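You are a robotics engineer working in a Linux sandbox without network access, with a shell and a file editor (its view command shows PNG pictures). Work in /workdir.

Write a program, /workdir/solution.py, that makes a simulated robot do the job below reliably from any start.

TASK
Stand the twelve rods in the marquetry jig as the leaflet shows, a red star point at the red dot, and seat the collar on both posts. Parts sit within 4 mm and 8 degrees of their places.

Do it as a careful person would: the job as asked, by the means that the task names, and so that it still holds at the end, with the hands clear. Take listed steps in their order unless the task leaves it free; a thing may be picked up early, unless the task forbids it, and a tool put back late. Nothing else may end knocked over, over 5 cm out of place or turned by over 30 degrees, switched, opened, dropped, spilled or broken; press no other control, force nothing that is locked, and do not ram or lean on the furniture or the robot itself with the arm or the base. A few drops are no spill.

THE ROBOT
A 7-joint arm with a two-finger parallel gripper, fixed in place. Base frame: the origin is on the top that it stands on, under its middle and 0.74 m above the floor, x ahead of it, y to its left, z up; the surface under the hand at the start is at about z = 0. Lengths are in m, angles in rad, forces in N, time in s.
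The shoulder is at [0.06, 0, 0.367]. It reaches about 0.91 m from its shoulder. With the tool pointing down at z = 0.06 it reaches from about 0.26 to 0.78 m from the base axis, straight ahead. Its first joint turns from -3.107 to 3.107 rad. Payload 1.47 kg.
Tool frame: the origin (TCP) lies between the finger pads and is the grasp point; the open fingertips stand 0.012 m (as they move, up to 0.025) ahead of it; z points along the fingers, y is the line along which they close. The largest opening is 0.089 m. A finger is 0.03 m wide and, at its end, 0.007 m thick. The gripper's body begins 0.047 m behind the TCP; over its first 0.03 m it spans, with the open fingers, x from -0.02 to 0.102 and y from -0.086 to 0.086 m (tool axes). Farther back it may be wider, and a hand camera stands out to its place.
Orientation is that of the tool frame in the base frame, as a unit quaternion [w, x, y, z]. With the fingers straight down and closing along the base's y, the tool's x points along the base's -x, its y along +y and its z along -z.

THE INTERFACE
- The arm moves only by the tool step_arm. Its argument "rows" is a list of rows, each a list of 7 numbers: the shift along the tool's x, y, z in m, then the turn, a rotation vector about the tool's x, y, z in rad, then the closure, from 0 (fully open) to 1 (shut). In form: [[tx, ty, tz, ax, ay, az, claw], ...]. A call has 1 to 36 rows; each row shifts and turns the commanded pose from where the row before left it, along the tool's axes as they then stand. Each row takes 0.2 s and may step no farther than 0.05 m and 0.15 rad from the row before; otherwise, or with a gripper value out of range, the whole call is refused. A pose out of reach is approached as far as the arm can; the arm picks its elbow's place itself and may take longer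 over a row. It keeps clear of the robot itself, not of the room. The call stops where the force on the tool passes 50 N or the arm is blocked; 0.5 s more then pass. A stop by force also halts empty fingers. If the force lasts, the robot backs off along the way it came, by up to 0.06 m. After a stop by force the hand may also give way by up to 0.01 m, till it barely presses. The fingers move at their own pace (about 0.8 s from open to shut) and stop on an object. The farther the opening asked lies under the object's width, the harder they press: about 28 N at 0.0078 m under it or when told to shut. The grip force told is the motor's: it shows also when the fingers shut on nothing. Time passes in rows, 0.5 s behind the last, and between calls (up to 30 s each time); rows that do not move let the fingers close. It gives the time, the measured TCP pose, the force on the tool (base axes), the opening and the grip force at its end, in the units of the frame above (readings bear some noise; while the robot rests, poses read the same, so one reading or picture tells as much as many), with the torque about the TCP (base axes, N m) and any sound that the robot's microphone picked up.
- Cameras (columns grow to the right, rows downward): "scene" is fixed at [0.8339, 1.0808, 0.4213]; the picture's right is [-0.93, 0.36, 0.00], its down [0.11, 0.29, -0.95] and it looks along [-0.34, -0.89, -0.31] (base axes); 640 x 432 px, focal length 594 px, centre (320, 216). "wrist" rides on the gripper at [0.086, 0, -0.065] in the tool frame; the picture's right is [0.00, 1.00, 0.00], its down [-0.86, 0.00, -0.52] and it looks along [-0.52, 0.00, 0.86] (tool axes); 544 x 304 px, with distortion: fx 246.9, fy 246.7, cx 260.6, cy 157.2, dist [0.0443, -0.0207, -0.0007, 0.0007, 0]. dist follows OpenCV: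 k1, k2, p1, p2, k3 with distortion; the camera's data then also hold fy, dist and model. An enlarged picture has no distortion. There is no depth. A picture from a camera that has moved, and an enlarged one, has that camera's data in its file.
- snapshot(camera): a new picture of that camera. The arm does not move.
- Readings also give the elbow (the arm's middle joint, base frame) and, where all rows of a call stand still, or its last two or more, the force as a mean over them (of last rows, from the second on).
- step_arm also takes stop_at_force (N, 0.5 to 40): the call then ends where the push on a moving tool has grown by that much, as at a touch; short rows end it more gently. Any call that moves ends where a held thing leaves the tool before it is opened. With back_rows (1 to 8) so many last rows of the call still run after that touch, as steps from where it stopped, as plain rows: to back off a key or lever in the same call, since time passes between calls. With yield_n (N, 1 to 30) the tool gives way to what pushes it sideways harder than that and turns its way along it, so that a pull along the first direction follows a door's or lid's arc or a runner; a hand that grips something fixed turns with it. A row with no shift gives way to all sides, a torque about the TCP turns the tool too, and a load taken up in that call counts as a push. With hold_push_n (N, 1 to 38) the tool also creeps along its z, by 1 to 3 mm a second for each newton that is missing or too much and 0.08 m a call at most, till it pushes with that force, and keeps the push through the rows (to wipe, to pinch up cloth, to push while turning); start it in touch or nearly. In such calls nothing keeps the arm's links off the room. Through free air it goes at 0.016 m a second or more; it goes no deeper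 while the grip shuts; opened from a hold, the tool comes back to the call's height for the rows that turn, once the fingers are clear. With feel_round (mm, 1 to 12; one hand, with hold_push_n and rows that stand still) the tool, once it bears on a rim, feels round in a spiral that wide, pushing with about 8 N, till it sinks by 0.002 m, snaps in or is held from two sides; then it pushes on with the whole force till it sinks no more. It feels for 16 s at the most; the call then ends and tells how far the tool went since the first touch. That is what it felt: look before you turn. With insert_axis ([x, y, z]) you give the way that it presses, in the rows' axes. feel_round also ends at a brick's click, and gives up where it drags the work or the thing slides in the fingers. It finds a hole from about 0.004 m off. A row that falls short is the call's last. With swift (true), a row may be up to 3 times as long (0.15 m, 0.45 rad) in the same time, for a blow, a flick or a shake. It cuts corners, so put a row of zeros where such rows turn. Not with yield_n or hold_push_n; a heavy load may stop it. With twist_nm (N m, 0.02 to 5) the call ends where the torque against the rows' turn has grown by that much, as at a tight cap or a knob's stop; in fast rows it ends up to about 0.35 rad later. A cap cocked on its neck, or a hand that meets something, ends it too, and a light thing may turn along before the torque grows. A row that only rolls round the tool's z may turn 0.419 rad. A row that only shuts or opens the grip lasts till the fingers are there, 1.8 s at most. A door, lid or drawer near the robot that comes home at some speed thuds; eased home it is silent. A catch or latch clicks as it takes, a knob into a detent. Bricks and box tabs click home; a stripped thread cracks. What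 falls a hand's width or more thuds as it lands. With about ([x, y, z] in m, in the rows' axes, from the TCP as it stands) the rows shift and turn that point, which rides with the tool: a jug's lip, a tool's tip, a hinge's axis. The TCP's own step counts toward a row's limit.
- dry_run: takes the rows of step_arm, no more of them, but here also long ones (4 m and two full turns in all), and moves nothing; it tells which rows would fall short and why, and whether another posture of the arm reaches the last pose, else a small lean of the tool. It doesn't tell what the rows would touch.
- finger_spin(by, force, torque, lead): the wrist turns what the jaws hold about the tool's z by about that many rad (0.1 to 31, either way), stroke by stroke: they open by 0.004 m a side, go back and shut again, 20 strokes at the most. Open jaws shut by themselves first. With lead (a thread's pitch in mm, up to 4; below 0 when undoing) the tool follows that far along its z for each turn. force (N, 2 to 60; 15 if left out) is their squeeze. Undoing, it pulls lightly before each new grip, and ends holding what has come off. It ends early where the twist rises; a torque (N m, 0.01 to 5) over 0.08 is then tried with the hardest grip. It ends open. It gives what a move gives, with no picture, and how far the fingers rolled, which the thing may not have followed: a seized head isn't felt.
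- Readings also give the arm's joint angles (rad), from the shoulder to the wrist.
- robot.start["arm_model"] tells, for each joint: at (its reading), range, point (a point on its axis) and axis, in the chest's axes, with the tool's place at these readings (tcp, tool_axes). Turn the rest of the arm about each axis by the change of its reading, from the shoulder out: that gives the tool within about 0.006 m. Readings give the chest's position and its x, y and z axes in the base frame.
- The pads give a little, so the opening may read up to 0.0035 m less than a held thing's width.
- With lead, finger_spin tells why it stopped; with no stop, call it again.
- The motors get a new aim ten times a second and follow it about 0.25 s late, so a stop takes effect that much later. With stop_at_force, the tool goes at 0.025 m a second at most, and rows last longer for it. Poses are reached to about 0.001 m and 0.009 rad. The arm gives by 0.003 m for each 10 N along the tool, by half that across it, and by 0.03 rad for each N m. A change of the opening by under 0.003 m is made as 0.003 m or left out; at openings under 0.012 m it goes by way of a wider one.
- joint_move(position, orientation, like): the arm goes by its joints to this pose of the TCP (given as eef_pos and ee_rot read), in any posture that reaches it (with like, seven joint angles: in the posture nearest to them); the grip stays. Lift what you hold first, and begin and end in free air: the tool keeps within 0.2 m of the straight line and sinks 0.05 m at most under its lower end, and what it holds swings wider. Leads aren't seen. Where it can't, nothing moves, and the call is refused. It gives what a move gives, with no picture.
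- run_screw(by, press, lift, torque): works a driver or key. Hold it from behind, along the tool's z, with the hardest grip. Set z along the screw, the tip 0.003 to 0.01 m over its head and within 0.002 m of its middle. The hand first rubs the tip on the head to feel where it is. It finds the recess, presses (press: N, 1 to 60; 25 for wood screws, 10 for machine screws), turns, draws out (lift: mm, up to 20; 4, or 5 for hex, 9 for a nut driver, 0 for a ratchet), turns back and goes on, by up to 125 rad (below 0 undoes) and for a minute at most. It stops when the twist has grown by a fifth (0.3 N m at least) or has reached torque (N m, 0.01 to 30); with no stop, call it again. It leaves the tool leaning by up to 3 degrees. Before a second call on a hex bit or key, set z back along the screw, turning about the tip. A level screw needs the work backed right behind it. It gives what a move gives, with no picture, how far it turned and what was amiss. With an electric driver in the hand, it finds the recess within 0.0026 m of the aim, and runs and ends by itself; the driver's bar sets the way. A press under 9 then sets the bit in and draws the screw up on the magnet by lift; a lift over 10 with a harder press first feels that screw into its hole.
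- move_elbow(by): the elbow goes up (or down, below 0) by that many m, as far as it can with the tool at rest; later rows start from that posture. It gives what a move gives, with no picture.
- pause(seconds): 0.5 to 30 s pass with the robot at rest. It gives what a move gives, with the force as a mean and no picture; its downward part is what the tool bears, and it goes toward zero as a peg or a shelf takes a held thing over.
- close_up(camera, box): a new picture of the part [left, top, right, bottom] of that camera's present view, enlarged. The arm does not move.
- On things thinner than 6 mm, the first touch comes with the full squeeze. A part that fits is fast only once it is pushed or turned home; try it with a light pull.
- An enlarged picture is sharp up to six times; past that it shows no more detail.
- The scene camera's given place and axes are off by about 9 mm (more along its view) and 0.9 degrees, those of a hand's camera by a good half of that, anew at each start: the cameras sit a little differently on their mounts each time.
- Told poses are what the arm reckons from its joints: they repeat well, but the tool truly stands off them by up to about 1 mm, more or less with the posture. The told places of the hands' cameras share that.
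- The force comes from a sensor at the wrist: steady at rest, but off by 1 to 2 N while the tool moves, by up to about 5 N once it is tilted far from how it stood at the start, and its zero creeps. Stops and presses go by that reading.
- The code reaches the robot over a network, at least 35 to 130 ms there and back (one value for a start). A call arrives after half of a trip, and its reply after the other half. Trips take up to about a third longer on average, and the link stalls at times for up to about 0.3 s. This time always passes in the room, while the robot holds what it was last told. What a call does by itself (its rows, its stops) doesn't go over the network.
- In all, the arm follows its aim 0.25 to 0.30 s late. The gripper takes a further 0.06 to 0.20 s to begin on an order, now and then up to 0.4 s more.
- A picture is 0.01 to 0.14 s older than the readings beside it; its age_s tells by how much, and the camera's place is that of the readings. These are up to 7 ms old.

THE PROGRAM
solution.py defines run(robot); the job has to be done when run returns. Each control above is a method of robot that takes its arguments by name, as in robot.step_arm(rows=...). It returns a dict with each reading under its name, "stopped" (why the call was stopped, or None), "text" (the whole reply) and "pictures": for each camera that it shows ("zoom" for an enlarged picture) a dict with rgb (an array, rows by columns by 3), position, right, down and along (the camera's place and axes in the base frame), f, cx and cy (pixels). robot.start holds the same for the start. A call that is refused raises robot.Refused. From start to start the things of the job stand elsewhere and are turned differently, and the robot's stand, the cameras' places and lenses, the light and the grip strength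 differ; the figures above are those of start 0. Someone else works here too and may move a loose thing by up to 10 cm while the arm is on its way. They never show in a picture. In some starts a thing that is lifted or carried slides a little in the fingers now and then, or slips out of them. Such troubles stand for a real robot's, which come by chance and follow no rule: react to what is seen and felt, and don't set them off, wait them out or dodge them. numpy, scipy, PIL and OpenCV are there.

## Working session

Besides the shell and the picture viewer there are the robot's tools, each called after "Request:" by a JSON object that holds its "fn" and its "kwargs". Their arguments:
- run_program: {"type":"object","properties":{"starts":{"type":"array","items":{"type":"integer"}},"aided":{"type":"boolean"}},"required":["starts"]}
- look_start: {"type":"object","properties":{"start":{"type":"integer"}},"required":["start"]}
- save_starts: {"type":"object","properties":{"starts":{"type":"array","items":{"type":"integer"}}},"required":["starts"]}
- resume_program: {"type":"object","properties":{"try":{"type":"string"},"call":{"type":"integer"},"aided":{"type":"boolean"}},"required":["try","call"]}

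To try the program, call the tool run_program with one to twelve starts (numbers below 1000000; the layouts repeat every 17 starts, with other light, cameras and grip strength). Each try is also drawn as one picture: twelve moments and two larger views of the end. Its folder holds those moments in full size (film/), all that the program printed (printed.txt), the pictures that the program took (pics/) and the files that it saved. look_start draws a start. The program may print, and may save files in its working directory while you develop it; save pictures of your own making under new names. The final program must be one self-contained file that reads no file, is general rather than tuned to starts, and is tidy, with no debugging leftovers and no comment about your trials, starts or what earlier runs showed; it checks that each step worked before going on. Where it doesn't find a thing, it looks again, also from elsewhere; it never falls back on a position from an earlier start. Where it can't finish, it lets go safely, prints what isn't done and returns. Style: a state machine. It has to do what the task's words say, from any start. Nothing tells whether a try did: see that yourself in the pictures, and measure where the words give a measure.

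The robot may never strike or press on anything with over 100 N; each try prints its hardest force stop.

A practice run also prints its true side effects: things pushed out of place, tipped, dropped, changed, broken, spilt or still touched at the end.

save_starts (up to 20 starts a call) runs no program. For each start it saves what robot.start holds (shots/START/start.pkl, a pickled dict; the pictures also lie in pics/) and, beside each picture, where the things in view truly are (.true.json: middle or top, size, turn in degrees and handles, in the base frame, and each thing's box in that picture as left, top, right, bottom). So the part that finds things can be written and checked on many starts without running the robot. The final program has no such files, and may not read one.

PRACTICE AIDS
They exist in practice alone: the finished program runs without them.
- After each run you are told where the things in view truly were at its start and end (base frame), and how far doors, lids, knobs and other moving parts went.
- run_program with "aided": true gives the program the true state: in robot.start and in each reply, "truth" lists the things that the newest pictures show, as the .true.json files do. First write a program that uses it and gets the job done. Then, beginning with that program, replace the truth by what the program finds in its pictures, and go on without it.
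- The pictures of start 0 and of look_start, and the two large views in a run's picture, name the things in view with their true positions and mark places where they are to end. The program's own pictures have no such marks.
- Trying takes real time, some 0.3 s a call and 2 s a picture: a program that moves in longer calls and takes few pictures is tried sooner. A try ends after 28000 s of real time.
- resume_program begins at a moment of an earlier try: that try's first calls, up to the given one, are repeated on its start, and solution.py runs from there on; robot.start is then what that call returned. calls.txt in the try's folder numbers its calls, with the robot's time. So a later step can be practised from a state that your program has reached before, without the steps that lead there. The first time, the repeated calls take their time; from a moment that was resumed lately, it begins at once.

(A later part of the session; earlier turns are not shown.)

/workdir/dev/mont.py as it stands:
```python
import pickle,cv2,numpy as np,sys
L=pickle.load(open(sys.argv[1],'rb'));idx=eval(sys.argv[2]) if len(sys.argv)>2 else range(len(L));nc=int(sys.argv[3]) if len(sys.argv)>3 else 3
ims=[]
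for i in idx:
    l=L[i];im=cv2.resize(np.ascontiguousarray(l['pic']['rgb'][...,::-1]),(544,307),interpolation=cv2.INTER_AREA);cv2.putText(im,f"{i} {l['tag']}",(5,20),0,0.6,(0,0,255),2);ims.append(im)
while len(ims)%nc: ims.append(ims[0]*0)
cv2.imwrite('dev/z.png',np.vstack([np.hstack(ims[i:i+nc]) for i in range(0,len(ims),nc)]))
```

```bash
cd /workdir && ls runs/015_start4 && P=runs/015_start4/printed.txt && wc -l $P && grep -c "slot None" $P; grep "stopped\|Setback\|heard\|refused" $P | cut -c1-170 | head -70; echo; grep "gauge" $P | awk -F'shift' '{print $2}' | python3 -c "
import sys,re,numpy as np
A=np.array([[float(x) for x in re.findall(r'-?\d+\.\d*',l)[:6]] for l in sys.stdin]);print(len(A),np.percentile(np.abs(A),[50,95,99,100],axis=0))"
```

```text
calls.txt
film
film.png
log.pkl
pics
printed.txt
solution.py
6544 runs/015_start4/printed.txt
1011
   [109] step_arm stopped: stopped in row 2: the force on the tool changed by as much as was asked; the commanded pose now lies on the ro F [0.0, -0.5, 1.0]
   [171] step_arm stopped: stopped in row 11: the force on the tool changed by as much as was asked; the commanded pose now lies on the r F [1.0, -1.0, 0.3]
   [179] step_arm stopped: stopped in row 11: the force on the tool changed by as much as was asked; the commanded pose now lies on the r F [0.3, -0.7, 1.0]
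   [335] step_arm stopped: stopped in row 5: the force on the tool changed by as much as was asked; the commanded pose now lies on the ro F [0.0, -0.2, -0.1]
   [342] step_arm stopped: stopped in row 5: the force on the tool changed by as much as was asked; the commanded pose now lies on the ro F [-0.1, -0.1, -0.4]
   [382] step_arm stopped: stopped in row 5: the held thing left the tool; the commanded pose is now the measured one F [-0.3, -0.1, 0.1]
Setback: the part slipped out.
   [1234] step_arm stopped: stopped in row 2: the force on the tool changed by as much as was asked; the commanded pose now lies on the ro F [-0.1, 0.5, 1.3]
   [1241] step_arm stopped: stopped in row 2: the force on the tool changed by as much as was asked; the commanded pose now lies on the ro F [0.3, 0.6, 1.2]
   [1649] step_arm stopped: stopped in row 2: the force on the tool changed by as much as was asked; the commanded pose now lies on the ro F [-0.4, 0.4, 1.7]
   [2350] step_arm stopped: stopped in row 2: the force on the tool changed by as much as was asked; the commanded pose now lies on the ro F [-0.3, 0.3, 2.0]
   [2571] step_arm stopped: stopped in row 2: the force on the tool changed by as much as was asked; the commanded pose now lies on the ro F [-0.7, 0.1, 1.6]
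   [2578] step_arm stopped: stopped in row 2: the force on the tool changed by as much as was asked; the commanded pose now lies on the ro F [-0.8, 0.0, 2.3]
   [2585] step_arm stopped: stopped in row 2: the force on the tool changed by as much as was asked; the commanded pose now lies on the ro F [-0.6, 0.2, 2.2]
   [2592] step_arm stopped: stopped in row 2: the force on the tool changed by as much as was asked; the commanded pose now lies on the ro F [-0.7, 0.0, 2.1]
   [2599] step_arm stopped: stopped in row 2: the force on the tool changed by as much as was asked; the commanded pose now lies on the ro F [-0.6, 0.3, 2.0]
   [2655] step_arm stopped: stopped in row 2: the force on the tool changed by as much as was asked; the commanded pose now lies on the ro F [-1.3, 0.5, 2.3]
   [2662] step_arm stopped: stopped in row 2: the force on the tool changed by as much as was asked; the commanded pose now lies on the ro F [-0.8, 0.3, 1.9]
   [3215] step_arm stopped: stopped in row 2: the force on the tool changed by as much as was asked; the commanded pose now lies on the ro F [-1.9, 0.4, 2.7]
   [3222] step_arm stopped: stopped in row 2: the force on the tool changed by as much as was asked; the commanded pose now lies on the ro F [-1.4, 0.2, 2.2]
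   [3403] step_arm stopped: stopped in row 2: the force on the tool changed by as much as was asked; the commanded pose now lies on the ro F [-1.4, 0.3, 2.6]
   [3410] step_arm stopped: stopped in row 2: the force on the tool changed by as much as was asked; the commanded pose now lies on the ro F [-1.4, 0.6, 2.6]
   [3417] step_arm stopped: stopped in row 2: the force on the tool changed by as much as was asked; the commanded pose now lies on the ro F [-1.4, 0.3, 2.6]
   [4284] step_arm stopped: stopped in row 2: the force on the tool changed by as much as was asked; the commanded pose now lies on the ro F [-1.8, 0.4, 2.3]
   [4291] step_arm stopped: stopped in row 2: the force on the tool changed by as much as was asked; the commanded pose now lies on the ro F [-1.5, 0.3, 1.7]
   [4461] step_arm stopped: stopped in row 2: the force on the tool changed by as much as was asked; the commanded pose now lies on the ro F [-1.4, 0.1, 1.8]
   [5213] step_arm stopped: stopped in row 2: the force on the tool changed by as much as was asked; the commanded pose now lies on the ro F [-0.9, 0.7, 0.8]
   [5220] step_arm stopped: stopped in row 2: the force on the tool changed by as much as was asked; the commanded pose now lies on the ro F [-1.0, 0.9, 0.8]
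   [5227] step_arm stopped: stopped in row 2: the force on the tool changed by as much as was asked; the commanded pose now lies on the ro F [-1.6, 0.7, 0.9]
   [5234] step_arm stopped: stopped in row 2: the force on the tool changed by as much as was asked; the commanded pose now lies on the ro F [-1.7, 1.2, 1.2]
   [5241] step_arm stopped: stopped in row 2: the force on the tool changed by as much as was asked; the commanded pose now lies on the ro F [-1.7, 0.9, 0.9]
   [5248] step_arm stopped: stopped in row 2: the force on the tool changed by as much as was asked; the commanded pose now lies on the ro F [-1.7, 0.9, 1.3]
   [5255] step_arm stopped: stopped in row 2: the force on the tool changed by as much as was asked; the commanded pose now lies on the ro F [-1.5, 1.2, 1.2]
   [5262] step_arm stopped: stopped in row 2: the force on the tool changed by as much as was asked; the commanded pose now lies on the ro F [-1.5, 1.0, 1.2]
   [5269] step_arm stopped: stopped in row 2: the force on the tool changed by as much as was asked; the commanded pose now lies on the ro F [-1.4, 1.1, 0.8]
   [5276] step_arm stopped: stopped in row 2: the force on the tool changed by as much as was asked; the commanded pose now lies on the ro F [-1.2, 0.8, 0.9]
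   [5684] step_arm stopped: stopped in row 2: the force on the tool changed by as much as was asked; the commanded pose now lies on the ro F [-1.2, 0.8, 1.4]
   [5693] step_arm stopped: stopped in row 2: the force on the tool changed by as much as was asked; the commanded pose now lies on the ro F [-1.1, 0.7, 1.2]
   [5931] step_arm stopped: stopped in row 2: the force on the tool changed by as much as was asked; the commanded pose now lies on the ro F [-0.9, 0.2, 1.0]
   [5938] step_arm stopped: stopped in row 2: the force on the tool changed by as much as was asked; the commanded pose now lies on the ro F [-0.8, 0.4, 0.3]
Setback: a part is not where it was.
   [6456] step_arm stopped: stopped in row 2: the force on the tool changed by as much as was asked; the commanded pose now lies on the ro F [-2.0, 1.4, 0.5]
   [6990] step_arm stopped: stopped in row 2: the force on the tool changed by as much as was asked; the commanded pose now lies on the ro F [-2.5, 1.5, 0.1]
   [6997] step_arm stopped: stopped in row 2: the force on the tool changed by as much as was asked; the commanded pose now lies on the ro F [-2.0, 1.2, -0.2]
   [7004] step_arm stopped: stopped in row 2: the force on the tool changed by as much as was asked; the commanded pose now lies on the ro F [-2.0, 0.9, -0.2]
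   [7011] step_arm stopped: stopped in row 2: the force on the tool changed by as much as was asked; the commanded pose now lies on the ro F [-2.4, 1.0, 0.3]
   [7018] step_arm stopped: stopped in row 2: the force on the tool changed by as much as was asked; the commanded pose now lies on the ro F [-2.0, 1.0, 0.0]
   [7025] step_arm stopped: stopped in row 2: the force on the tool changed by as much as was asked; the commanded pose now lies on the ro F [-2.0, 1.1, -0.1]
   [8011] step_arm stopped: stopped in row 2: the force on the tool changed by as much as was asked; the commanded pose now lies on the ro F [-2.6, 0.8, 0.5]
   [8130] step_arm stopped: stopped in row 2: the force on the tool changed by as much as was asked; the commanded pose now lies on the ro F [-2.9, 1.5, 1.0]
   [8229] step_arm stopped: stopped in row 2: the force on the tool changed by as much as was asked; the commanded pose now lies on the ro F [-2.6, 1.5, 0.5]
   [8423] step_arm stopped: stopped in row 2: the force on the tool changed by as much as was asked; the commanded pose now lies on the ro F [-2.9, 1.4, 0.1]
   [8430] step_arm stopped: stopped in row 2: the force on the tool changed by as much as was asked; the commanded pose now lies on the ro F [-2.9, 1.7, 0.2]
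   [8770] step_arm stopped: stopped in row 2: the force on the tool changed by as much as was asked; the commanded pose now lies on the ro F [-2.8, 2.0, 0.1]
   [8777] step_arm stopped: stopped in row 2: the force on the tool changed by as much as was asked; the commanded pose now lies on the ro F [-3.0, 2.4, 0.2]
   [8784] step_arm stopped: stopped in row 2: the force on the tool changed by as much as was asked; the commanded pose now lies on the ro F [-3.1, 2.2, 0.1]
   [8791] step_arm stopped: stopped in row 2: the force on the tool changed by as much as was asked; the commanded pose now lies on the ro F [-3.0, 1.9, -0.1]
   [8798] step_arm stopped: stopped in row 2: the force on the tool changed by as much as was asked; the commanded pose now lies on the ro F [-3.0, 1.9, 0.0]
   [8805] step_arm stopped: stopped in row 2: the force on the tool changed by as much as was asked; the commanded pose now lies on the ro F [-3.2, 2.1, 0.0]
   [9439] step_arm stopped: stopped in row 2: the force on the tool changed by as much as was asked; the commanded pose now lies on the ro F [-2.5, 2.4, 1.2]
   [9509] step_arm stopped: stopped in row 2: the force on the tool changed by as much as was asked; the commanded pose now lies on the ro F [-3.1, 2.3, 0.9]
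   [9516] step_arm stopped: stopped in row 2: the force on the tool changed by as much as was asked; the commanded pose now lies on the ro F [-2.9, 1.9, 0.2]
   [9523] step_arm stopped: stopped in row 2: the force on the tool changed by as much as was asked; the commanded pose now lies on the ro F [-3.0, 2.5, 0.8]
   [9530] step_arm stopped: stopped in row 2: the force on the tool changed by as much as was asked; the commanded pose now lies on the ro F [-3.2, 2.5, 1.0]
   [9537] step_arm stopped: stopped in row 2: the force on the tool changed by as much as was asked; the commanded pose now lies on the ro F [-3.4, 2.3, 0.8]
   [9544] step_arm stopped: stopped in row 2: the force on the tool changed by as much as was asked; the commanded pose now lies on the ro F [-2.7, 2.5, 0.6]
   [9874] step_arm stopped: stopped in row 2: the force on the tool changed by as much as was asked; the commanded pose now lies on the ro F [-2.4, 2.7, 1.3]
   [9881] step_arm stopped: stopped in row 2: the force on the tool changed by as much as was asked; the commanded pose now lies on the ro F [-2.2, 2.7, 1.1]
   [9888] step_arm stopped: stopped in row 2: the force on the tool changed by as much as was asked; the commanded pose now lies on the ro F [-2.6, 2.6, 1.3]
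   [10320] step_arm stopped: stopped in row 2: the force on the tool changed by as much as was asked; the commanded pose now lies on the ro F [-2.4, 1.7, 1.6]

2236 [[ 0.5  0.1  0.3  0.1  0.4  0.2]
 [ 1.5  0.3  1.   0.2  1.   0.6]
 [ 1.9  0.4  2.3  0.3  2.4  0.8]
 [35.   0.6 44.5  0.3 17.9  1.2]]
```

```bash
cd /workdir && cut -c1-190 runs/015_start2/printed.txt | grep -v "sight sup" | head -120
```

```text
[9] survey: jig [ 0.452 -0.264] 0.00 mount [0. 0. 0.] missing [6, 3, 3, 1]
[20] calibrate: jig [ 0.4505 -0.2649] 0.39 mount [-1.6  1.9  2.2] missing [6, 3, 3, 1]
[30] search: jig [ 0.4505 -0.2649] 0.39 mount [-1.6  1.9  2.2] missing [0, 0, 0, 0]
[30] t=36 slot 0 brown at [ 0.476 -0.393  0.025] tilt 0 -> [ 0.472 -0.301  0.037] w 24/40 lean 0/0 effort 0.0
   [40|17] gauge sup 0.77 shift [-0.6 -0.3  0.6] turn [-0.   0.2 -0.2] gap 0.0235 truth-own [-1.5  0.1 -0.1] yaw -0.5 tilt 0
   [42|18] gauge sup 0.77 shift [0.1 0.  0.1] turn [-0.   0.1  0.2] gap 0.0235 truth-own [-2.1  0.8  0.3] yaw -0.3 tilt 1
   [45] lowered True off [ 0.3 -0.1  0. ] F [-0.1, -0.1, -0.5]
   [49|19] check truth-own [-1.  -0.6 -0. ] yaw -1.2 tilt 0 off slot [-0.8 -0.3] 1.8
[49] t=73 slot 1 brown at [ 0.313 -0.107  0.025] tilt 0 -> [ 0.43  -0.301  0.037] w 24/40 lean 0/0 effort 0.2
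   [60|22] gauge sup 0.67 shift [0.6 0.  0.9] turn [ 0.1  2.1 -0.3] gap 0.0235 truth-own [-0.2 -0.  -3.2] yaw 0.5 tilt 1
   [62|23] gauge sup 0.66 shift [ 0.6 -0.3  0.4] turn [ 0.2  0.1 -0.2] gap 0.0235 truth-own [-0.5  0.1 -2.9] yaw 0.1 tilt 1
   [65] lowered True off [ 0.2 -0.2  2. ] F [0.2, 0.1, 3.6]
   [69|24] check truth-own [-1.5 -0.5 -0. ] yaw -0.7 tilt 0 off slot [ 1.7 -0.1] 0.3
[69] t=102 slot 2 brown at [ 0.674 -0.247  0.025] tilt 0 -> [ 0.409 -0.265  0.037] w 24/40 lean 0/0 effort 0.4
   [77] step_arm stopped: stopped in row 5: the held thing left the tool; the commanded pose is now the measured one F [0.0, -0.1, -0.6]
Setback: the part slipped out.
[90] search: jig [ 0.4505 -0.2649] 0.39 mount [-1.6  1.9  2.2] missing [0, 0, 0, 0]
[90] t=129 slot 2 brown at [ 0.672 -0.247  0.025] tilt 0 -> [ 0.409 -0.265  0.037] w 24/40 lean 0/0 effort 0.4
   [102|34] gauge sup 0.81 shift [-0.2 -0.  -0.4] turn [-0.1 -0.5  0.3] gap 0.0235 truth-own [-0.4  1.1 -0.4] yaw 1.0 tilt 1
   [104|35] gauge sup 0.83 shift [ 0.3 -0.2  0.1] turn [-0.1 -0.   0. ] gap 0.0235 truth-own [-0.4  0.4 -0.5] yaw 0.5 tilt 1
   [107] lowered True off [-0.5 -0.1  0.6] F [0.6, -0.3, -0.4]
   [111|36] check truth-own [-0.1  0.6 -0. ] yaw 1.2 tilt 0 off slot [-0.4 -0.4] -0.6
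[111] t=167 slot 3 brown at [ 0.184 -0.324  0.025] tilt 0 -> [ 0.493 -0.265  0.037] w 24/40 lean 0/0 effort 0.3
   [123|39] gauge sup 0.83 shift [0.6 0.1 0.2] turn [-0.1  0.1  0.1] gap 0.0235 truth-own [-0.8 -0.8 -0.2] yaw 0.4 tilt 1
   [125|40] gauge sup 0.80 shift [ 1.  -0.2 -1. ] turn [-0.2  1.5  0.9] gap 0.0235 truth-own [-0.7  0.2 -0.3] yaw 0.3 tilt 1
   [128] lowered True off [-0.4  0.1  0.9] F [-4.0, -0.2, 4.1]
   [132|41] check truth-own [-0.4 -0.1 -0. ] yaw -1.0 tilt 0 off slot [-0.1  0.8] 1.6
[132] t=201 slot None brown at [ 0.222 -0.104  0.025] tilt 0 -> [ 0.431 -0.085  0.025] w 24/40 lean 15/15 effort 0.1
   [144|44] gauge sup 0.77 shift [ 0.3 -0.6 -1.6] turn [-0.1 -1.  -0. ] gap 0.0235 truth-own [-0.2 -1.  -0.6] yaw -0.2 tilt 0
   [146|45] gauge sup 0.84 shift [-0.  -0.1  0.5] turn [-0.1  0.5  0.4] gap 0.0235 truth-own [-0.6 -0.2 -0.7] yaw 0.5 tilt 1
   [148] lowered True off [ 0.1 -0.2  0.8] F [-0.8, -0.3, 1.1]
[151] t=227 slot 4 brown at [ 0.431 -0.085  0.025] tilt 0 -> [ 0.471 -0.228  0.037] w 24/40 lean 0/0 effort 0.1
   [161|48] gauge sup 0.77 shift [-0.5 -0.8  0.4] turn [-0.1  0.4 -0.1] gap 0.0235 truth-own [ 0.  -1.6  0.6] yaw -0.5 tilt 0
   [163|49] gauge sup 0.76 shift [ 1.5 -0.3 -0.9] turn [-0.1  1.4  0.6] gap 0.0235 truth-own [-0.6 -0.5 -0.1] yaw 0.1 tilt 0
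   [166] lowered True off [-0.4 -0.2  0.4] F [0.1, -1.8, 0.2]
   [170|50] check truth-own [-0.2 -0.1 -0. ] yaw -0.2 tilt 0 off slot [-1.   0.5] 0.8
[170] t=257 slot None brown at [ 0.758 -0.342  0.025] tilt 0 -> [ 0.611 -0.105  0.025] w 24/40 lean 15/15 effort 0.1
   [182|53] gauge sup 0.98 shift [-0.5 -0.6 -0.2] turn [-0.3  0.4 -0.2] gap 0.0235 truth-own [-0.7  1.1 -0.1] yaw -1.1 tilt 1
   [184|54] gauge sup 0.98 shift [0.5 0.3 0.3] turn [-0.4 -0.1  0.1] gap 0.0235 truth-own [-1.1  0.8 -0.1] yaw -0.8 tilt 1
   [186] lowered True off [0.2 0.1 0.7] F [0.0, 0.0, -0.7]
[189] t=285 slot 5 brown at [ 0.611 -0.105  0.025] tilt 0 -> [ 0.429 -0.229  0.037] w 24/40 lean 0/0 effort 1.9
   [200|57] gauge sup 0.82 shift [ 0.2 -0.1  0.8] turn [-0.3 -0.2  0.3] gap 0.0235 truth-own [-0.  -0.3  0.4] yaw 0.2 tilt 1
   [202|58] gauge sup 0.85 shift [-0.5 -0.  -0.2] turn [-0.1 -0.1  0.1] gap 0.0235 truth-own [ 0.2 -0.1  0.7] yaw 0.7 tilt 1
   [205] lowered True off [ 0.3  0.2 -0.4] F [0.0, 0.2, -0.5]
   [209|59] check truth-own [ 1.1 -0.3 -0. ] yaw 1.1 tilt 0 off slot [-0.4  0. ] -0.5
[209] t=312 slot 6 red at [ 0.597 -0.284  0.025] tilt 0 -> [ 0.45  -0.241  0.037] w 24/40 lean 0/0 effort 3.9
   [219|62] gauge sup 0.79 shift [ 0.7 -0.3  0.1] turn [-0.1  0.5  0. ] gap 0.0235 truth-own [-0.6  0.3 -0.2] yaw -0.6 tilt 1
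   [221|63] gauge sup 0.79 shift [ 0.1 -0.3 -0.2] turn [-0.   0.1 -0.1] gap 0.0235 truth-own [-1.4 -0.1 -0.3] yaw -0.6 tilt 1
   [224] lowered True off [ 0.4  0.2 -0.5] F [0.2, 0.3, -0.8]
   [228|64] check truth-own [-0.5  0.  -0. ] yaw -0.4 tilt 0 off slot [0.2 0.6] -0.0
[228] t=338 slot 7 red at [ 0.256 -0.296  0.025] tilt 0 -> [ 0.43  -0.277  0.037] w 24/40 lean 0/0 effort 3.9
   [239|67] gauge sup 0.75 shift [ 0.1 -0.7  0.3] turn [-0.3  1.  -0.2] gap 0.0235 truth-own [ 0.1 -0.4 -0.3] yaw -0.7 tilt 1
   [241|68] gauge sup 0.90 shift [ 0.7  0.4 -0.3] turn [-0.2 -0.3 -0. ] gap 0.0235 truth-own [ 0.5 -0.8 -0.5] yaw -0.6 tilt 1
   [244] lowered True off [-0.1  0.3 -0.4] F [-0.1, 0.3, -0.5]
   [248|69] check truth-own [-0.8 -0.2 -0. ] yaw 0.7 tilt 0 off slot [1.2 0.4] -2.1
[248] t=363 slot 8 red at [ 0.681 -0.328  0.025] tilt 0 -> [ 0.472 -0.277  0.037] w 24/40 lean 0/0 effort 3.9
   [259|72] gauge sup 0.77 shift [-0.2 -0.2  0.1] turn [-0.1  0.2 -0.1] gap 0.0235 truth-own [ 0.3  0.7 -0. ] yaw -0.5 tilt 0
   [261|73] gauge sup 0.78 shift [-0.  -0.1 -0.3] turn [-0.1  0.  -0.1] gap 0.0235 truth-own [ 0.2  1.1 -0.3] yaw -0.4 tilt 1
   [264] lowered True off [-0.1 -0.   0. ] F [0.1, 0.5, -0.5]
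   [268|74] check truth-own [-0.2 -0.5 -0. ] yaw -0.2 tilt 0 off slot [ 0.6 -0.5] -0.2
[268] t=393 slot None yellow at [ 0.177 -0.172  0.025] tilt 0 -> [ 0.251 -0.325  0.025] w 24/40 lean 15/15 effort 0.1
   [280|77] gauge sup 0.81 shift [ 0.4 -0.1 -1.1] turn [ 0.  -1.1 -0.3] gap 0.0235 truth-own [-0.1 -0.  -1. ] yaw -0.5 tilt 0
   [282|78] gauge sup 0.97 shift [-0.1  0.1 -0.4] turn [ 0.1 -0.3 -0.2] gap 0.0235 truth-own [-0.7  0.2 -1.5] yaw -1.2 tilt 1
   [284] lowered True off [ 0.4 -0.1  1.4] F [-0.3, 1.0, 2.7]
[287] t=420 slot 9 yellow at [ 0.251 -0.325  0.025] tilt 0 -> [ 0.471 -0.253  0.037] w 24/40 lean 0/0 effort 3.9
   [298|81] gauge sup 0.82 shift [-0.1 -0.3  0.2] turn [ 0.1  0.6 -0.3] gap 0.0235 truth-own [-0.9  0.  -0.4] yaw 0.1 tilt 0
   [300|82] gauge sup 0.77 shift [-0.1 -0.5 -0.5] turn [-0.1  0.1 -0.3] gap 0.0235 truth-own [-0.9  0.7 -0.2] yaw -0.7 tilt 1
   [303] lowered True off [ 0.9 -0.3 -0.2] F [0.4, -0.2, -0.7]
   [307|83] check truth-own [-0.3 -0.2 -0. ] yaw -3.0 tilt 0 off slot [-1.2 -0.1] 2.6
[307] t=448 slot None yellow at [ 0.093 -0.227  0.025] tilt 0 -> [ 0.251 -0.325  0.025] w 24/40 lean 15/15 effort 0.1
   [319|86] gauge sup 0.80 shift [ 0.8 -0.3 -1. ] turn [ 0.1 -1.1 -0.1] gap 0.0235 truth-own [-0.4  0.8 -1.9] yaw 0.8 tilt 0
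   [321|87] gauge sup 0.79 shift [ 0.2 -0.  -0.6] turn [0.1 0.  0.1] gap 0.0235 truth-own [ 0.3  1.2 -1.6] yaw 0.2 tilt 1
   [323] step_arm stopped: stopped in row 2: the force on the tool changed by as much as was asked; the commanded pose now lies on the ro F [0.3, 0.2, -0.1]
   [323] lowered True off [-0.7 -0.3  2.3] F [0.3, 0.2, -0.1]
[326] t=478 slot 10 yellow at [ 0.251 -0.325  0.025] tilt 0 -> [ 0.429 -0.253  0.037] w 24/40 lean 0/0 effort 3.9
   [337|90] gauge sup 0.82 shift [ 0.  -0.7  0.3] turn [ 0.   0.6 -0.2] gap 0.0235 truth-own [-0.4 -0.5 -0.6] yaw -0.5 tilt 0
   [339|91] gauge sup 0.90 shift [0.2 0.1 0. ] turn [-0.2 -0.1 -0.4] gap 0.0235 truth-own [-0.5 -0.8 -0.3] yaw -0.7 tilt 0
   [342] lowered True off [-0.  -0.1 -0.5] F [0.3, 0.1, -0.7]
   [346|92] check truth-own [-1.2 -0.2 -0. ] yaw -2.6 tilt 0 off slot [0.7 0.2] 1.2
[346] t=504 slot None yellow at [ 0.883 -0.168  0.025] tilt 0 -> [ 0.611 -0.105  0.025] w 24/40 lean 30/30 effort 1.1
   [358|95] gauge sup 1.00 shift [-0.9 -0.4 -0.1] turn [-0.3 -0.2 -0.6] gap 0.0235 truth-own [-1.8  0.2  0.6] yaw -0.5 tilt 1
   [360|96] gauge sup 1.00 shift [ 0.3  0.  -0.1] turn [-0.1 -0.   0.1] gap 0.0235 truth-own [-1.6  0.   0.7] yaw -0.0 tilt 0
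   [362] lowered True off [-0.2 -0.3  0.8] F [0.3, 0.0, -1.1]
[365] t=534 slot 11 yellow at [ 0.611 -0.105  0.025] tilt 0 -> [ 0.451 -0.289  0.037] w 24/40 lean 0/0 effort 3.9
   [376|99] gauge sup 0.69 shift [ 2.3 -0.4  0.1] turn [0.  2.8 0.8] gap 0.0235 truth-own [ 0.2 -1.3 -5.6] yaw 0.3 tilt 1
   [378|100] gauge sup 0.84 shift [ 0.2 -0.1  0.6] turn [ 0.3 -1.5 -0. ] gap 0.0235 truth-own [-0.5 -2.7 -4.2] yaw 0.8 tilt 3
   [380] step_arm stopped: stopped in row 5: the force on the tool changed by as much as was asked; the commanded pose now lies on the ro F [0.9, -0.3, 0.4]
   [380] lowered False off [ 1.3  0.2 39.7] F [0.9, -0.3, 0.4]
   [383|101] gauge sup 0.77 shift [-0.1 -0.6  0.3] turn [ 0.2 -3.4  0.1] gap 0.024 truth-own [-0.4 -1.6 -3.4] yaw 0.7 tilt 3
   [385|102] gauge sup 0.72 shift [-0.1 -0.2  0.5] turn [ 0.3  0.1 -0.2] gap 0.024 truth-own [-0.3 -2.  -2.9] yaw 0.4 tilt 2
   [387|103] gauge sup 0.72 shift [-0.3 -0.   0.6] turn [ 0.2  0.3 -0.4] gap 0.024 truth-own [-0.5 -1.3 -2.6] yaw 0.0 tilt 2
   [389] step_arm stopped: stopped in row 5: the force on the tool changed by as much as was asked; the commanded pose now lies on the ro F [0.7, 0.0, 0.2]
   [389] lowered False off [ 1.4 -0.8 37.2] F [0.7, 0.0, 0.2]
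   [392|104] gauge sup 0.88 shift [-0.7  0.2  1. ] turn [ 0.2  0.4 -0.7] gap 0.024 truth-own [-0.4 -1.2 -1.3] yaw -1.2 tilt 2
   [394|105] gauge sup 0.83 shift [-0.5  0.1  0.8] turn [ 0.1  0.3 -0.7] gap 0.024 truth-own [ 0.6 -0.1 -0.9] yaw -1.9 tilt 1
   [397] lowered True off [ 0.2 -0.4 -0.5] F [0.2, -0.1, -1.2]
   [401|106] check truth-own [-1.  -0.2 -0. ] yaw -0.9 tilt 0 off slot [-0.7  0.4] -1.5
[401] t=577 slot 12 collar at [ 0.157 -0.457  0.   ] tilt 0 -> [ 0.451 -0.265  0.038] w 24/38 lean 0/0 effort 0.5
   [418|109] gauge sup 0.99 shift [ 0.3 -0.5 -0.8] turn [ 0.   0.3 -0.1] gap 0.024 truth-own [-1.1  0.5 -0.3] yaw -0.6 tilt 0
   [420|110] gauge sup 0.99 shift [-0.2 -0.2 -0.5] turn [-0.   0.1  0. ] gap 0.024 truth-own [-1.1  1.4 -0.8] yaw -0.5 tilt 0
   [423] lowered True off [ 0.4 -0.3  0.5] F [0.4, 0.4, -1.1]
   [427|111] check truth-own [-0.8 -0.6  0.5] yaw -0.5 tilt 0 off slot [ 0.3 -0.4] 0.1
Done.
real 386 s, cpu 42 s
```

```bash
cd /workdir && P=runs/015_start4/printed.txt && grep -n "stopped\|Setback\|heard\|refused" $P | grep -v "changed by as much" | cut -c1-200 | head -40; echo; grep "gauge" $P | python3 -c "
import sys,re,numpy as np
for l in sys.stdin:
    a=[float(x) for x in re.findall(r'-?\d+\.\d*',l.split('shift')[1])]
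    if max(map(abs,a[:3]))>3 or max(map(abs,a[3:6]))>3.5 or (len(a)>9 and max(map(abs,a[7:10]))>3.5): print(l.rstrip()[:170])
" | head -50; grep -n "^\[94\]" -A42 $P | cut -c1-170 | grep -v sight
```

```text
128:   [382] step_arm stopped: stopped in row 5: the held thing left the tool; the commanded pose is now the measured one F [-0.3, -0.1, 0.1]
129:Setback: the part slipped out.
2142:Setback: a part is not where it was.
3893:   [10807] step_arm stopped: stopped in row 5: the held thing left the tool; the commanded pose is now the measured one F [-2.2, 1.1, 2.3]
3894:Setback: the part slipped out.
5784:   [16018] step_arm stopped: stopped in row 4: the held thing left the tool; the commanded pose is now the measured one F [-3.3, 2.1, 3.3]
5785:   [16018] heard: thud
5786:Setback: the part slipped out.
5887:   [16311] step_arm stopped: stopped in row 4: the held thing left the tool; the commanded pose is now the measured one F [-3.4, 2.6, 3.1]
5888:Setback: the part slipped out.
6037:   [16745] step_arm stopped: stopped in row 5: the held thing left the tool; the commanded pose is now the measured one F [-2.8, 3.0, 2.6]
6038:Setback: the part slipped out.
6096:Setback: a part is not where it was.
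6099:   [16940] joint_move stopped: the force on the tool passed its limit at 77 N (the readings are from after the stop); the commanded pose is n F [-2.5, 2.9, 3.1]
6100:Setback: the force on the tool passed its limit at 77 N (the readings are from after the stop); the commanded pose is now the measured one.
6231:   [17322] step_arm stopped: stopped in row 5: the held thing left the tool; the commanded pose is now the measured one F [-2.7, 1.7, 3.8]
6232:Setback: the part slipped out.
6543:   [18216] joint_move stopped: the held thing left the tool; the commanded pose is now the measured one F [-2.6, 1.4, 3.6]
6544:Setback: the held thing left the tool; the commanded pose is now the measured one.

   [166|45] gauge sup 0.63 shift [ 0.8 -0.6  0.3] turn [-0.   1.3  0.2] gap 0.0234 truth-own [-2.4 -1.3 -5.3] yaw -0.2 tilt 2
   [168|46] gauge sup 0.66 shift [-0.2  0.4 -0.1] turn [-0.1  0.8  0.8] gap 0.0234 truth-own [-2.5 -0.9 -4.7] yaw 0.8 tilt 3
   [174|47] gauge sup 0.70 shift [ 0.3 -0.4  0. ] turn [0.1 0.7 0.5] gap 0.0234 truth-own [-2.  -1.6 -4.5] yaw 1.0 tilt 3
   [176|48] gauge sup 0.65 shift [ 0.5  0.  -0.2] turn [-0.2 -0.1  0.5] gap 0.0234 truth-own [-2.5 -1.7 -5.7] yaw 1.2 tilt 3
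   [182|49] gauge sup 0.69 shift [-0.   0.4  0.9] turn [ 0.1 -1.5 -0.3] gap 0.0234 truth-own [-2.8 -1.7 -3.9] yaw 1.5 tilt 3
   [184|50] gauge sup 0.72 shift [ 1.  -0.   1.9] turn [ 0.2  1.1 -0.2] gap 0.0234 truth-own [-3.6 -0.6 -2.5] yaw 1.3 tilt 1
   [426|109] gauge sup 0.67 shift [ 2.4 -0.6  0.5] turn [0.1 1.  0.3] gap 0.0234 truth-own [-3.4 -0.3 -4.5] yaw 0.1 tilt 1
   [428|110] gauge sup 0.70 shift [-0.2 -0.1  0. ] turn [0.  0.3 0.2] gap 0.0234 truth-own [-2.9 -0.6 -5.1] yaw -0.1 tilt 1
   [2567|615] gauge sup 0.89 shift [ 0.8  0.1 -0.1] turn [ 0.1 -1.1 -0.4] gap 0.05 truth-own [-0.8  1.9 -3.6] yaw -0.5 tilt 90
   [2574|617] gauge sup 0.89 shift [ 0.5 -0.2 -0.2] turn [ 0.  -0.1 -0.1] gap 0.05 truth-own [-0.5  2.2 -3.8] yaw -0.7 tilt 90
   [3209|769] gauge sup 0.84 shift [ 2.7 -0.  -0.1] turn [ 0.1 -3.  -0.4] gap 0.05 truth-own [-1.2  2.9 -3.6] yaw -0.6 tilt 90
   [3211|770] gauge sup 0.84 shift [-0.2 -0.1 -0.1] turn [-0.1  0.1  0.2] gap 0.05 truth-own [-0.9  2.3 -3.9] yaw -0.8 tilt 90
   [3213|771] gauge sup 0.87 shift [-0.5 -0.1 -0.2] turn [ 0.   0.  -0.1] gap 0.05 truth-own [-2.   2.  -4.1] yaw -0.7 tilt 90
   [3395|814] gauge sup 0.78 shift [ 3.1 -0.1 -0.4] turn [ 0.1 -1.1 -0.3] gap 0.05 truth-own [-1.3  4.  -6.4] yaw -0.5 tilt 90
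   [3397|815] gauge sup 0.71 shift [-0.3 -0.5  1.3] turn [ 0.2 -4.  -0.2] gap 0.05 truth-own [-1.5  3.5 -5.5] yaw -0.4 tilt 90
   [3399|816] gauge sup 0.74 shift [-1. -0.  1.] turn [-0.   1.1  0.1] gap 0.05 truth-own [-1.4  2.6 -4.6] yaw -0.9 tilt 90
   [4986|1191] gauge sup 0.97 shift [-0.7 -0.2  3.3] turn [ 0.1  1.  -0.4] gap 0.05 truth-own [-0.8  0.   0.7] yaw -0.4 tilt 90
   [5209|1244] gauge sup 0.82 shift [ 1.7 -0.1  0.7] turn [ 0.1 -1.5 -0.6] gap 0.05 truth-own [-0.6  2.7 -4.1] yaw -0.6 tilt 90
   [5230|1250] gauge sup 0.81 shift [ 0.7 -0.2 -0.6] turn [ 0.1  0.1 -0.2] gap 0.05 truth-own [-1.   2.1 -3.8] yaw -0.5 tilt 90
   [5244|1254] gauge sup 0.89 shift [ 0.4  0.3 -0.7] turn [ 0.  -0.1  0.1] gap 0.05 truth-own [-0.9  1.5 -4.1] yaw -0.8 tilt 90
   [5246|1255] gauge sup 0.81 shift [ 0.  -0.1  0.1] turn [-0.  -0.8 -0.1] gap 0.05 truth-own [-1.   2.  -3.9] yaw -0.9 tilt 90
   [5251|1256] gauge sup 0.86 shift [ 0.3  0.  -0.4] turn [ 0.1 -0.1 -0.1] gap 0.05 truth-own [-0.5  2.1 -4.4] yaw -0.8 tilt 90
   [5682|1359] gauge sup 0.69 shift [ 0.6  0.1 -0.2] turn [ 0.1  0.5 -0.3] gap 0.05 truth-own [-1.6 -0.8 -8.1] yaw -0.6 tilt 90
   [5687|1360] gauge sup 0.86 shift [ 3.5  0.2 -0.4] turn [ 0.  -2.4  0.3] gap 0.05 truth-own [-1.1  1.6 -2.9] yaw -0.9 tilt 90
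   [5927|1417] gauge sup 0.59 shift [ 0.2 -0.4 -0.1] turn [-0.   0.2  0. ] gap 0.05 truth-own [-1.6  0.2 -8.6] yaw -0.1 tilt 91
   [5929|1418] gauge sup 0.69 shift [-0.2 -0.   0.1] turn [ 0.1 -0.3 -0.6] gap 0.05 truth-own [-1.4  0.6 -8.3] yaw -0.7 tilt 90
   [5934|1419] gauge sup 0.74 shift [-0.8 -0.6  0.5] turn [-0.1  0.5  0.3] gap 0.05 truth-own [-2.2 -0.5 -6.5] yaw 0.2 tilt 90
   [5936|1420] gauge sup 0.73 shift [ 0.5  0.2 -0.2] turn [0.  0.3 0.1] gap 0.05 truth-own [-2.4  0.8 -6.6] yaw 0.3 tilt 90
   [5941|1421] gauge sup 0.76 shift [-26.6  -0.3  44.5] turn [  0.  -10.8   0.1] gap 0.05 truth-own [ -2.4 -26.5  37.6] yaw 0.1 tilt 90
   [5943|1422] gauge sup 0.69 shift [ 0.3 -0.3 -0.1] turn [ 0.1  0.5 -0.2] gap 0.05 truth-own [ -2.6 -18.8  41.9] yaw -0.4 tilt 90
   [5945|1423] gauge sup 0.79 shift [-11.9  -0.2  -7.5] turn [-0.  -8.8  0.1] gap 0.05 truth-own [ -2.9 -32.1  36. ] yaw -1.0 tilt 90
   [5948|1424] gauge sup 0.81 shift [ 0.8 -0.2 -0.6] turn [ 0.   1.  -0.2] gap 0.05 truth-own [ -3.4 -26.3  40. ] yaw -0.1 tilt 90
   [5950|1425] gauge sup 0.74 shift [-0.3  0.2  0.2] turn [-0.1 -0.2  0.4] gap 0.05 truth-own [ -3.2 -27.   39.4] yaw 0.1 tilt 90
   [6984|1672] gauge sup 0.88 shift [ 2.6 -0.4  0.3] turn [ 0.1 -2.7 -0.5] gap 0.05 truth-own [-0.9  2.7 -4.3] yaw -0.8 tilt 90
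   [6986|1673] gauge sup 0.77 shift [-0.5 -0.5  0.7] turn [-0.1  0.2  0. ] gap 0.05 truth-own [-1.8  2.2 -3.8] yaw -0.9 tilt 90
   [6988|1674] gauge sup 0.74 shift [ 1.6 -0.4  1.1] turn [ 0.  -1.6 -0.1] gap 0.05 truth-own [-2.7  3.9 -5.8] yaw -1.0 tilt 90
   [6993|1675] gauge sup 0.71 shift [ 0.2 -0.3 -0. ] turn [-0.2 -1.6  0.2] gap 0.05 truth-own [-2.7  3.9 -6.7] yaw -0.7 tilt 90
   [6995|1676] gauge sup 0.73 shift [-0.2 -0.   0.3] turn [-0.1  0.7  0. ] gap 0.05 truth-own [-2.5  3.  -6.2] yaw -0.5 tilt 90
   [7000|1677] gauge sup 0.76 shift [-0.7  0.   0.5] turn [ 0.1  0.5 -0.2] gap 0.05 truth-own [-2.9  3.  -5.5] yaw -0.9 tilt 90
   [7002|1678] gauge sup 0.76 shift [-0.9  0.3  1. ] turn [-0.1  0.9 -0.1] gap 0.05 truth-own [-2.   2.4 -4. ] yaw -0.9 tilt 90
   [7007|1679] gauge sup 0.71 shift [ 0.4 -0.1 -0.2] turn [-0.1  0.2  0.6] gap 0.05 truth-own [-2.7  2.1 -3.7] yaw -0.5 tilt 90
   [8128|1944] gauge sup 0.68 shift [ 0.6 -0.2 -0. ] turn [-0.1  1.4 -0.1] gap 0.05 truth-own [-1.7  0.3 -8. ] yaw -0.0 tilt 90
   [8773|2098] gauge sup 0.81 shift [ 0.1 -0.  -0.1] turn [ 0.1  0.6 -0.3] gap 0.05 truth-own [-1.3  2.  -3.7] yaw -0.3 tilt 90
   [9505|2273] gauge sup 0.85 shift [ 0.8 -0.   0.2] turn [ 0.2 -1.7 -0.2] gap 0.05 truth-own [-0.9  2.  -4. ] yaw -0.1 tilt 90
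   [9507|2274] gauge sup 0.82 shift [-0.2 -0.1  0.2] turn [-0.  -1.2 -0. ] gap 0.05 truth-own [-2.   2.7 -4. ] yaw -0.2 tilt 90
   [9512|2275] gauge sup 0.79 shift [ 0.4  0.2 -0.3] turn [ 0.   0.2 -0.1] gap 0.05 truth-own [-1.3  2.5 -3.9] yaw -0.2 tilt 90
   [9514|2276] gauge sup 0.82 shift [-0.2  0.1  0. ] turn [ 0.1 -0.5  0.2] gap 0.05 truth-own [-0.7  2.6 -3.8] yaw -0.1 tilt 90
   [9528|2280] gauge sup 0.85 shift [-0.6 -0.  -0.2] turn [-0.  -1.6  0. ] gap 0.05 truth-own [-1.8  2.2 -3.7] yaw -0.7 tilt 90
   [9540|2283] gauge sup 0.85 shift [-0.1 -0.1  0.2] turn [0.  0.4 0. ] gap 0.05 truth-own [-1.   2.4 -3.6] yaw -0.8 tilt 90
   [13946|3326] gauge sup 0.71 shift [ 0.9 -0.3  0.1] turn [ 0.1 -1.1 -0.9] gap 0.05 truth-own [-2.1  0.8 -5.3] yaw -1.8 tilt 90
25:[94] t=142 slot None brown at [0.275 0.107 0.025] tilt 0 -> [0.216 0.352 0.025] w 24/40 lean 15/15 effort 0.1
28-   [105|32] gauge sup 0.83 shift [ 0.1  0.  -1.2] turn [ 0.1 -0.2 -0. ] gap 0.0234 truth-own [-0.  -2.  -1.4] yaw 0.1 tilt 1
29-   [107|33] gauge sup 0.88 shift [-0.2  0.   0.1] turn [ 0.1  0.1 -0.2] gap 0.0234 truth-own [-0.1 -1.2 -0.3] yaw -0.2 tilt 1
30-   [109] step_arm stopped: stopped in row 2: the force on the tool changed by as much as was asked; the commanded pose now lies on the ro F [0.0, -0.5, 1.0]
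31-   [109] lowered True off [0.1 1.  0.7] F [0.0, -0.5, 1.0]
32-[112] t=168 slot 3 brown at [0.216 0.352 0.025] tilt 0 -> [0.466 0.162 0.037] w 24/40 lean 0/0 effort 0.3
35-   [124|36] gauge sup 0.75 shift [-0.2 -0.6  0.5] turn [ 0.3 -0.6 -0.1] gap 0.0234 truth-own [-1.2 -2.3  0.7] yaw -0.5 tilt 1
36-   [126|37] gauge sup 0.77 shift [0.3 0.1 0. ] turn [ 0.   0.8 -0.3] gap 0.0234 truth-own [-1.4 -1.3 -0.4] yaw -0.9 tilt 1
37-   [129] lowered True off [-0.4  0.4 -0.5] F [0.0, -0.5, 0.2]
38-   [133|38] check truth-own [-1.7 -0.8 -0. ] yaw -0.1 tilt 0 off slot [-0.1  0.3] -0.2
39-[133] t=198 slot None brown at [ 0.177 -0.082  0.025] tilt 0 -> [ 0.256 -0.368  0.025] w 46/62 lean 30/30 effort 1.4
42-   [146|41] gauge sup 0.72 shift [ 0.5 -0.3 -0.6] turn [ 0.  -2.2  0.1] gap 0.0451 truth-own [-1.4  0.8 -0.7] yaw -6.1 tilt 0
43-   [148|42] gauge sup 0.76 shift [ 0.2 -0.  -0.3] turn [-0.  -0.3  0.4] gap 0.0451 truth-own [-1.5  0.7 -0.6] yaw -5.6 tilt 2
44-   [150] lowered True off [-0.3  0.4  1.4] F [-0.4, 0.7, 3.5]
45-[153] t=226 slot 4 brown at [ 0.256 -0.368  0.025] tilt 0 -> [0.425 0.172 0.037] w 24/40 lean 0/0 effort 0.1
48-   [166|45] gauge sup 0.63 shift [ 0.8 -0.6  0.3] turn [-0.   1.3  0.2] gap 0.0234 truth-own [-2.4 -1.3 -5.3] yaw -0.2 tilt 2
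49-   [168|46] gauge sup 0.66 shift [-0.2  0.4 -0.1] turn [-0.1  0.8  0.8] gap 0.0234 truth-own [-2.5 -0.9 -4.7] yaw 0.8 tilt 3
50-   [171] step_arm stopped: stopped in row 11: the force on the tool changed by as much as was asked; the commanded pose now lies on the r F [1.0, -1.0, 0.3]
51-   [171] lowered False off [-0.2 -1.   5.8] F [1.0, -1.0, 0.3]
52-   [174|47] gauge sup 0.70 shift [ 0.3 -0.4  0. ] turn [0.1 0.7 0.5] gap 0.0234 truth-own [-2.  -1.6 -4.5] yaw 1.0 tilt 3
53-   [176|48] gauge sup 0.65 shift [ 0.5  0.  -0.2] turn [-0.2 -0.1  0.5] gap 0.0234 truth-own [-2.5 -1.7 -5.7] yaw 1.2 tilt 3
54-   [179] step_arm stopped: stopped in row 11: the force on the tool changed by as much as was asked; the commanded pose now lies on the r F [0.3, -0.7, 1.0]
55-   [179] lowered False off [ 1.2 -0.4  5.8] F [0.3, -0.7, 1.0]
56-   [182|49] gauge sup 0.69 shift [-0.   0.4  0.9] turn [ 0.1 -1.5 -0.3] gap 0.0234 truth-own [-2.8 -1.7 -3.9] yaw 1.5 tilt 3
57-   [184|50] gauge sup 0.72 shift [ 1.  -0.   1.9] turn [ 0.2  1.1 -0.2] gap 0.0234 truth-own [-3.6 -0.6 -2.5] yaw 1.3 tilt 1
58-   [187] lowered False off [ 1.8 -0.3  2.8] F [-1.5, -2.5, 8.0]
59-   [191|51] gauge sup 1.00 shift [-2.1  0.3  1.3] turn [-0.3 -1.3 -0.3] gap 0.0234 truth-own [-0.6 -0.9 -1.3] yaw 0.5 tilt 2
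60-   [193|52] gauge sup 0.90 shift [-0.2  0.2  0.8] turn [-0.3 -0.1 -0.5] gap 0.0234 truth-own [-1.8 -0.9 -0.5] yaw 0.5 tilt 0
61-   [195|53] gauge sup 0.88 shift [ 0.9 -0.2 -0.6] turn [-0.   1.7  1.2] gap 0.0234 truth-own [-0.3 -0.9 -1. ] yaw 1.2 tilt 0
62-   [197] lowered True off [1.  0.6 1.1] F [-0.5, -0.5, 3.0]
63-[200] t=291 slot 4 brown at [0.496 0.352 0.025] tilt 0 -> [0.425 0.172 0.037] w 24/40 lean 0/0 effort 0.1
66-   [211|56] gauge sup 0.77 shift [-0.3 -0.3  0. ] turn [-0.2  0.2 -0.3] gap 0.0234 truth-own [-0.1 -2.   0.6] yaw -0.4 tilt 1
67-   [213|57] gauge sup 0.90 shift [ 0.2  0.3 -0.1] turn [-0.   0.   0.1] gap 0.0234 truth-own [ 0.  -1.8  0.3] yaw -0.6 tilt 1Exception ignored on flushing sys.stdout:
BrokenPipeError: [Errno 32] Broken pipe
```

```bash
cd /workdir && ls -la runs/015_start4/log.pkl; ls runs/015_start4/pics | wc -l; ls runs/015_start4/pics | sed -n '1,6p'; sed -n '6088,6104p' runs/015_start4/printed.txt | cut -c1-220; sed -n '16930,16944p' runs/015_start4/calls.txt
```

```text
-rw-r--r-- 1 agent agent 1606633278 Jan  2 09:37 runs/015_start4/log.pkl
8704
000_scene.json
000_scene.png
000_wrist.json
000_wrist.png
005_zoom.json
005_zoom.png
[16899] t=20626 slot None yellow at [ 0.316 -0.488  0.012] tilt 90 -> [ 0.316 -0.488  0.012] w 50/64 lean 0/0 effort -0.3
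   [16902|4038] sight sup 0.88 truth-own [-2.7  0.4  0.2] yaw -0.0 tilt 90
   [16904|4039] sight sup 0.99 truth-own [-1.5  0.1  0.2] yaw -0.1 tilt 90
   [16909|4040] gauge sup 0.80 shift [-27.8   0.   30. ] turn [  0.1 -17.9  -0.8] gap 0.05 truth-own [ -1.2 -27.4  22.7] yaw -1.0 tilt 90
   [16911|4041] gauge sup 0.71 shift [ 1.   0.3 -0.6] turn [ 0.1 -0.7 -0.3] gap 0.05 truth-own [ -1.5 -18.4  28.6] yaw -0.4 tilt 90
   [16913|4042] gauge sup 0.75 shift [ 0.6  0.2 -0.4] turn [ 0.1 -0.5  0.3] gap 0.05 truth-own [ -1.5 -17.3  28.5] yaw -0.8 tilt 91
   [16915] lowered True off [-0.3  0.  -0.1] F [-3.1, 2.4, 2.9]
[16918] t=20647 slot None yellow at [ 0.316 -0.488  0.012] tilt 90 -> [ 0.316 -0.488  0.012] w 50/64 lean 0/0 effort -0.3
Setback: a part is not where it was.
[16935] search: jig [0.4365 0.1318] 45.29 mount [-2.  -0.2 -4.3] missing [0, 0, 0, 0]
[16935] t=20669 slot None yellow at [ 0.327 -0.517  0.012] tilt 90 -> [ 0.316 -0.488  0.012] w 50/64 lean 0/0 effort -0.3
   [16940] joint_move stopped: the force on the tool passed its limit at 77 N (the readings are from after the stop); the commanded pose is n F [-2.5, 2.9, 3.1]
Setback: the force on the tool passed its limit at 77 N (the readings are from after the stop); the commanded pose is now the measured one.
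[16953] search: jig [0.4365 0.1318] 45.29 mount [-2.  -0.2 -4.3] missing [0, 0, 0, 0]
[16953] t=20694 slot None yellow at [ 0.325 -0.517  0.012] tilt 90 -> [ 0.316 -0.488  0.012] w 50/64 lean 0/0 effort -0.3
   [16960|4054] sight sup 1.00 truth-own [-1.   0.9  0.2] yaw -0.5 tilt 90
   [16962|4055] sight sup 0.97 truth-own [-1.   0.1  0.2] yaw -0.5 tilt 90
16930 20664.3 s joint_move
16931 20664.4 s close_up
16932 20666.7 s joint_move
16933 20666.7 s close_up
16934 20669.0 s joint_move
16935 20669.1 s close_up
16936 20671.3 s step_arm
16937 20672.3 s joint_move
16938 20675.0 s joint_move
16939 20676.8 s joint_move
16940 20678.2 s joint_move
16941 20680.0 s step_arm
16942 20680.8 s step_arm
16943 20682.9 s joint_move
16944 20684.8 s joint_move
```

```bash
cd /workdir && cat > dev/cut.py <<'E'
import pickle,re,numpy as np
L=pickle.load(open('/workdir/runs/015_start4/log.pkl','rb'))
keep=set(range(0,125))|set(range(4036,4058))|set(range(1415,1428))
for i,l in enumerate(L):
    if 'gauge' in l['tag'] and l.get('truth') and i%25<2: keep.add(i)
keep|={615,769,814,815,1244,1359,1360,1672,1944,3326}
pickle.dump([l if i in keep else {'tag':'cut'} for i,l in enumerate(L)],open('/workdir/runs/015_start4/log2.pkl','wb'))
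E
python3 dev/cut.py && mv runs/015_start4/log2.pkl runs/015_start4/log.pkl && rm -rf runs/015_start4/pics && python3 dev/mont.py runs/015_start4/log.pkl "[45,46,109,1417,1421,4040,4044,4049,4054]" 3
```

```text
Traceback (most recent call last):
  File "/workdir/dev/cut.py", line 2, in <module>
    L=pickle.load(open('/workdir/runs/015_start4/log.pkl','rb'))
EOFError: Ran out of input
```

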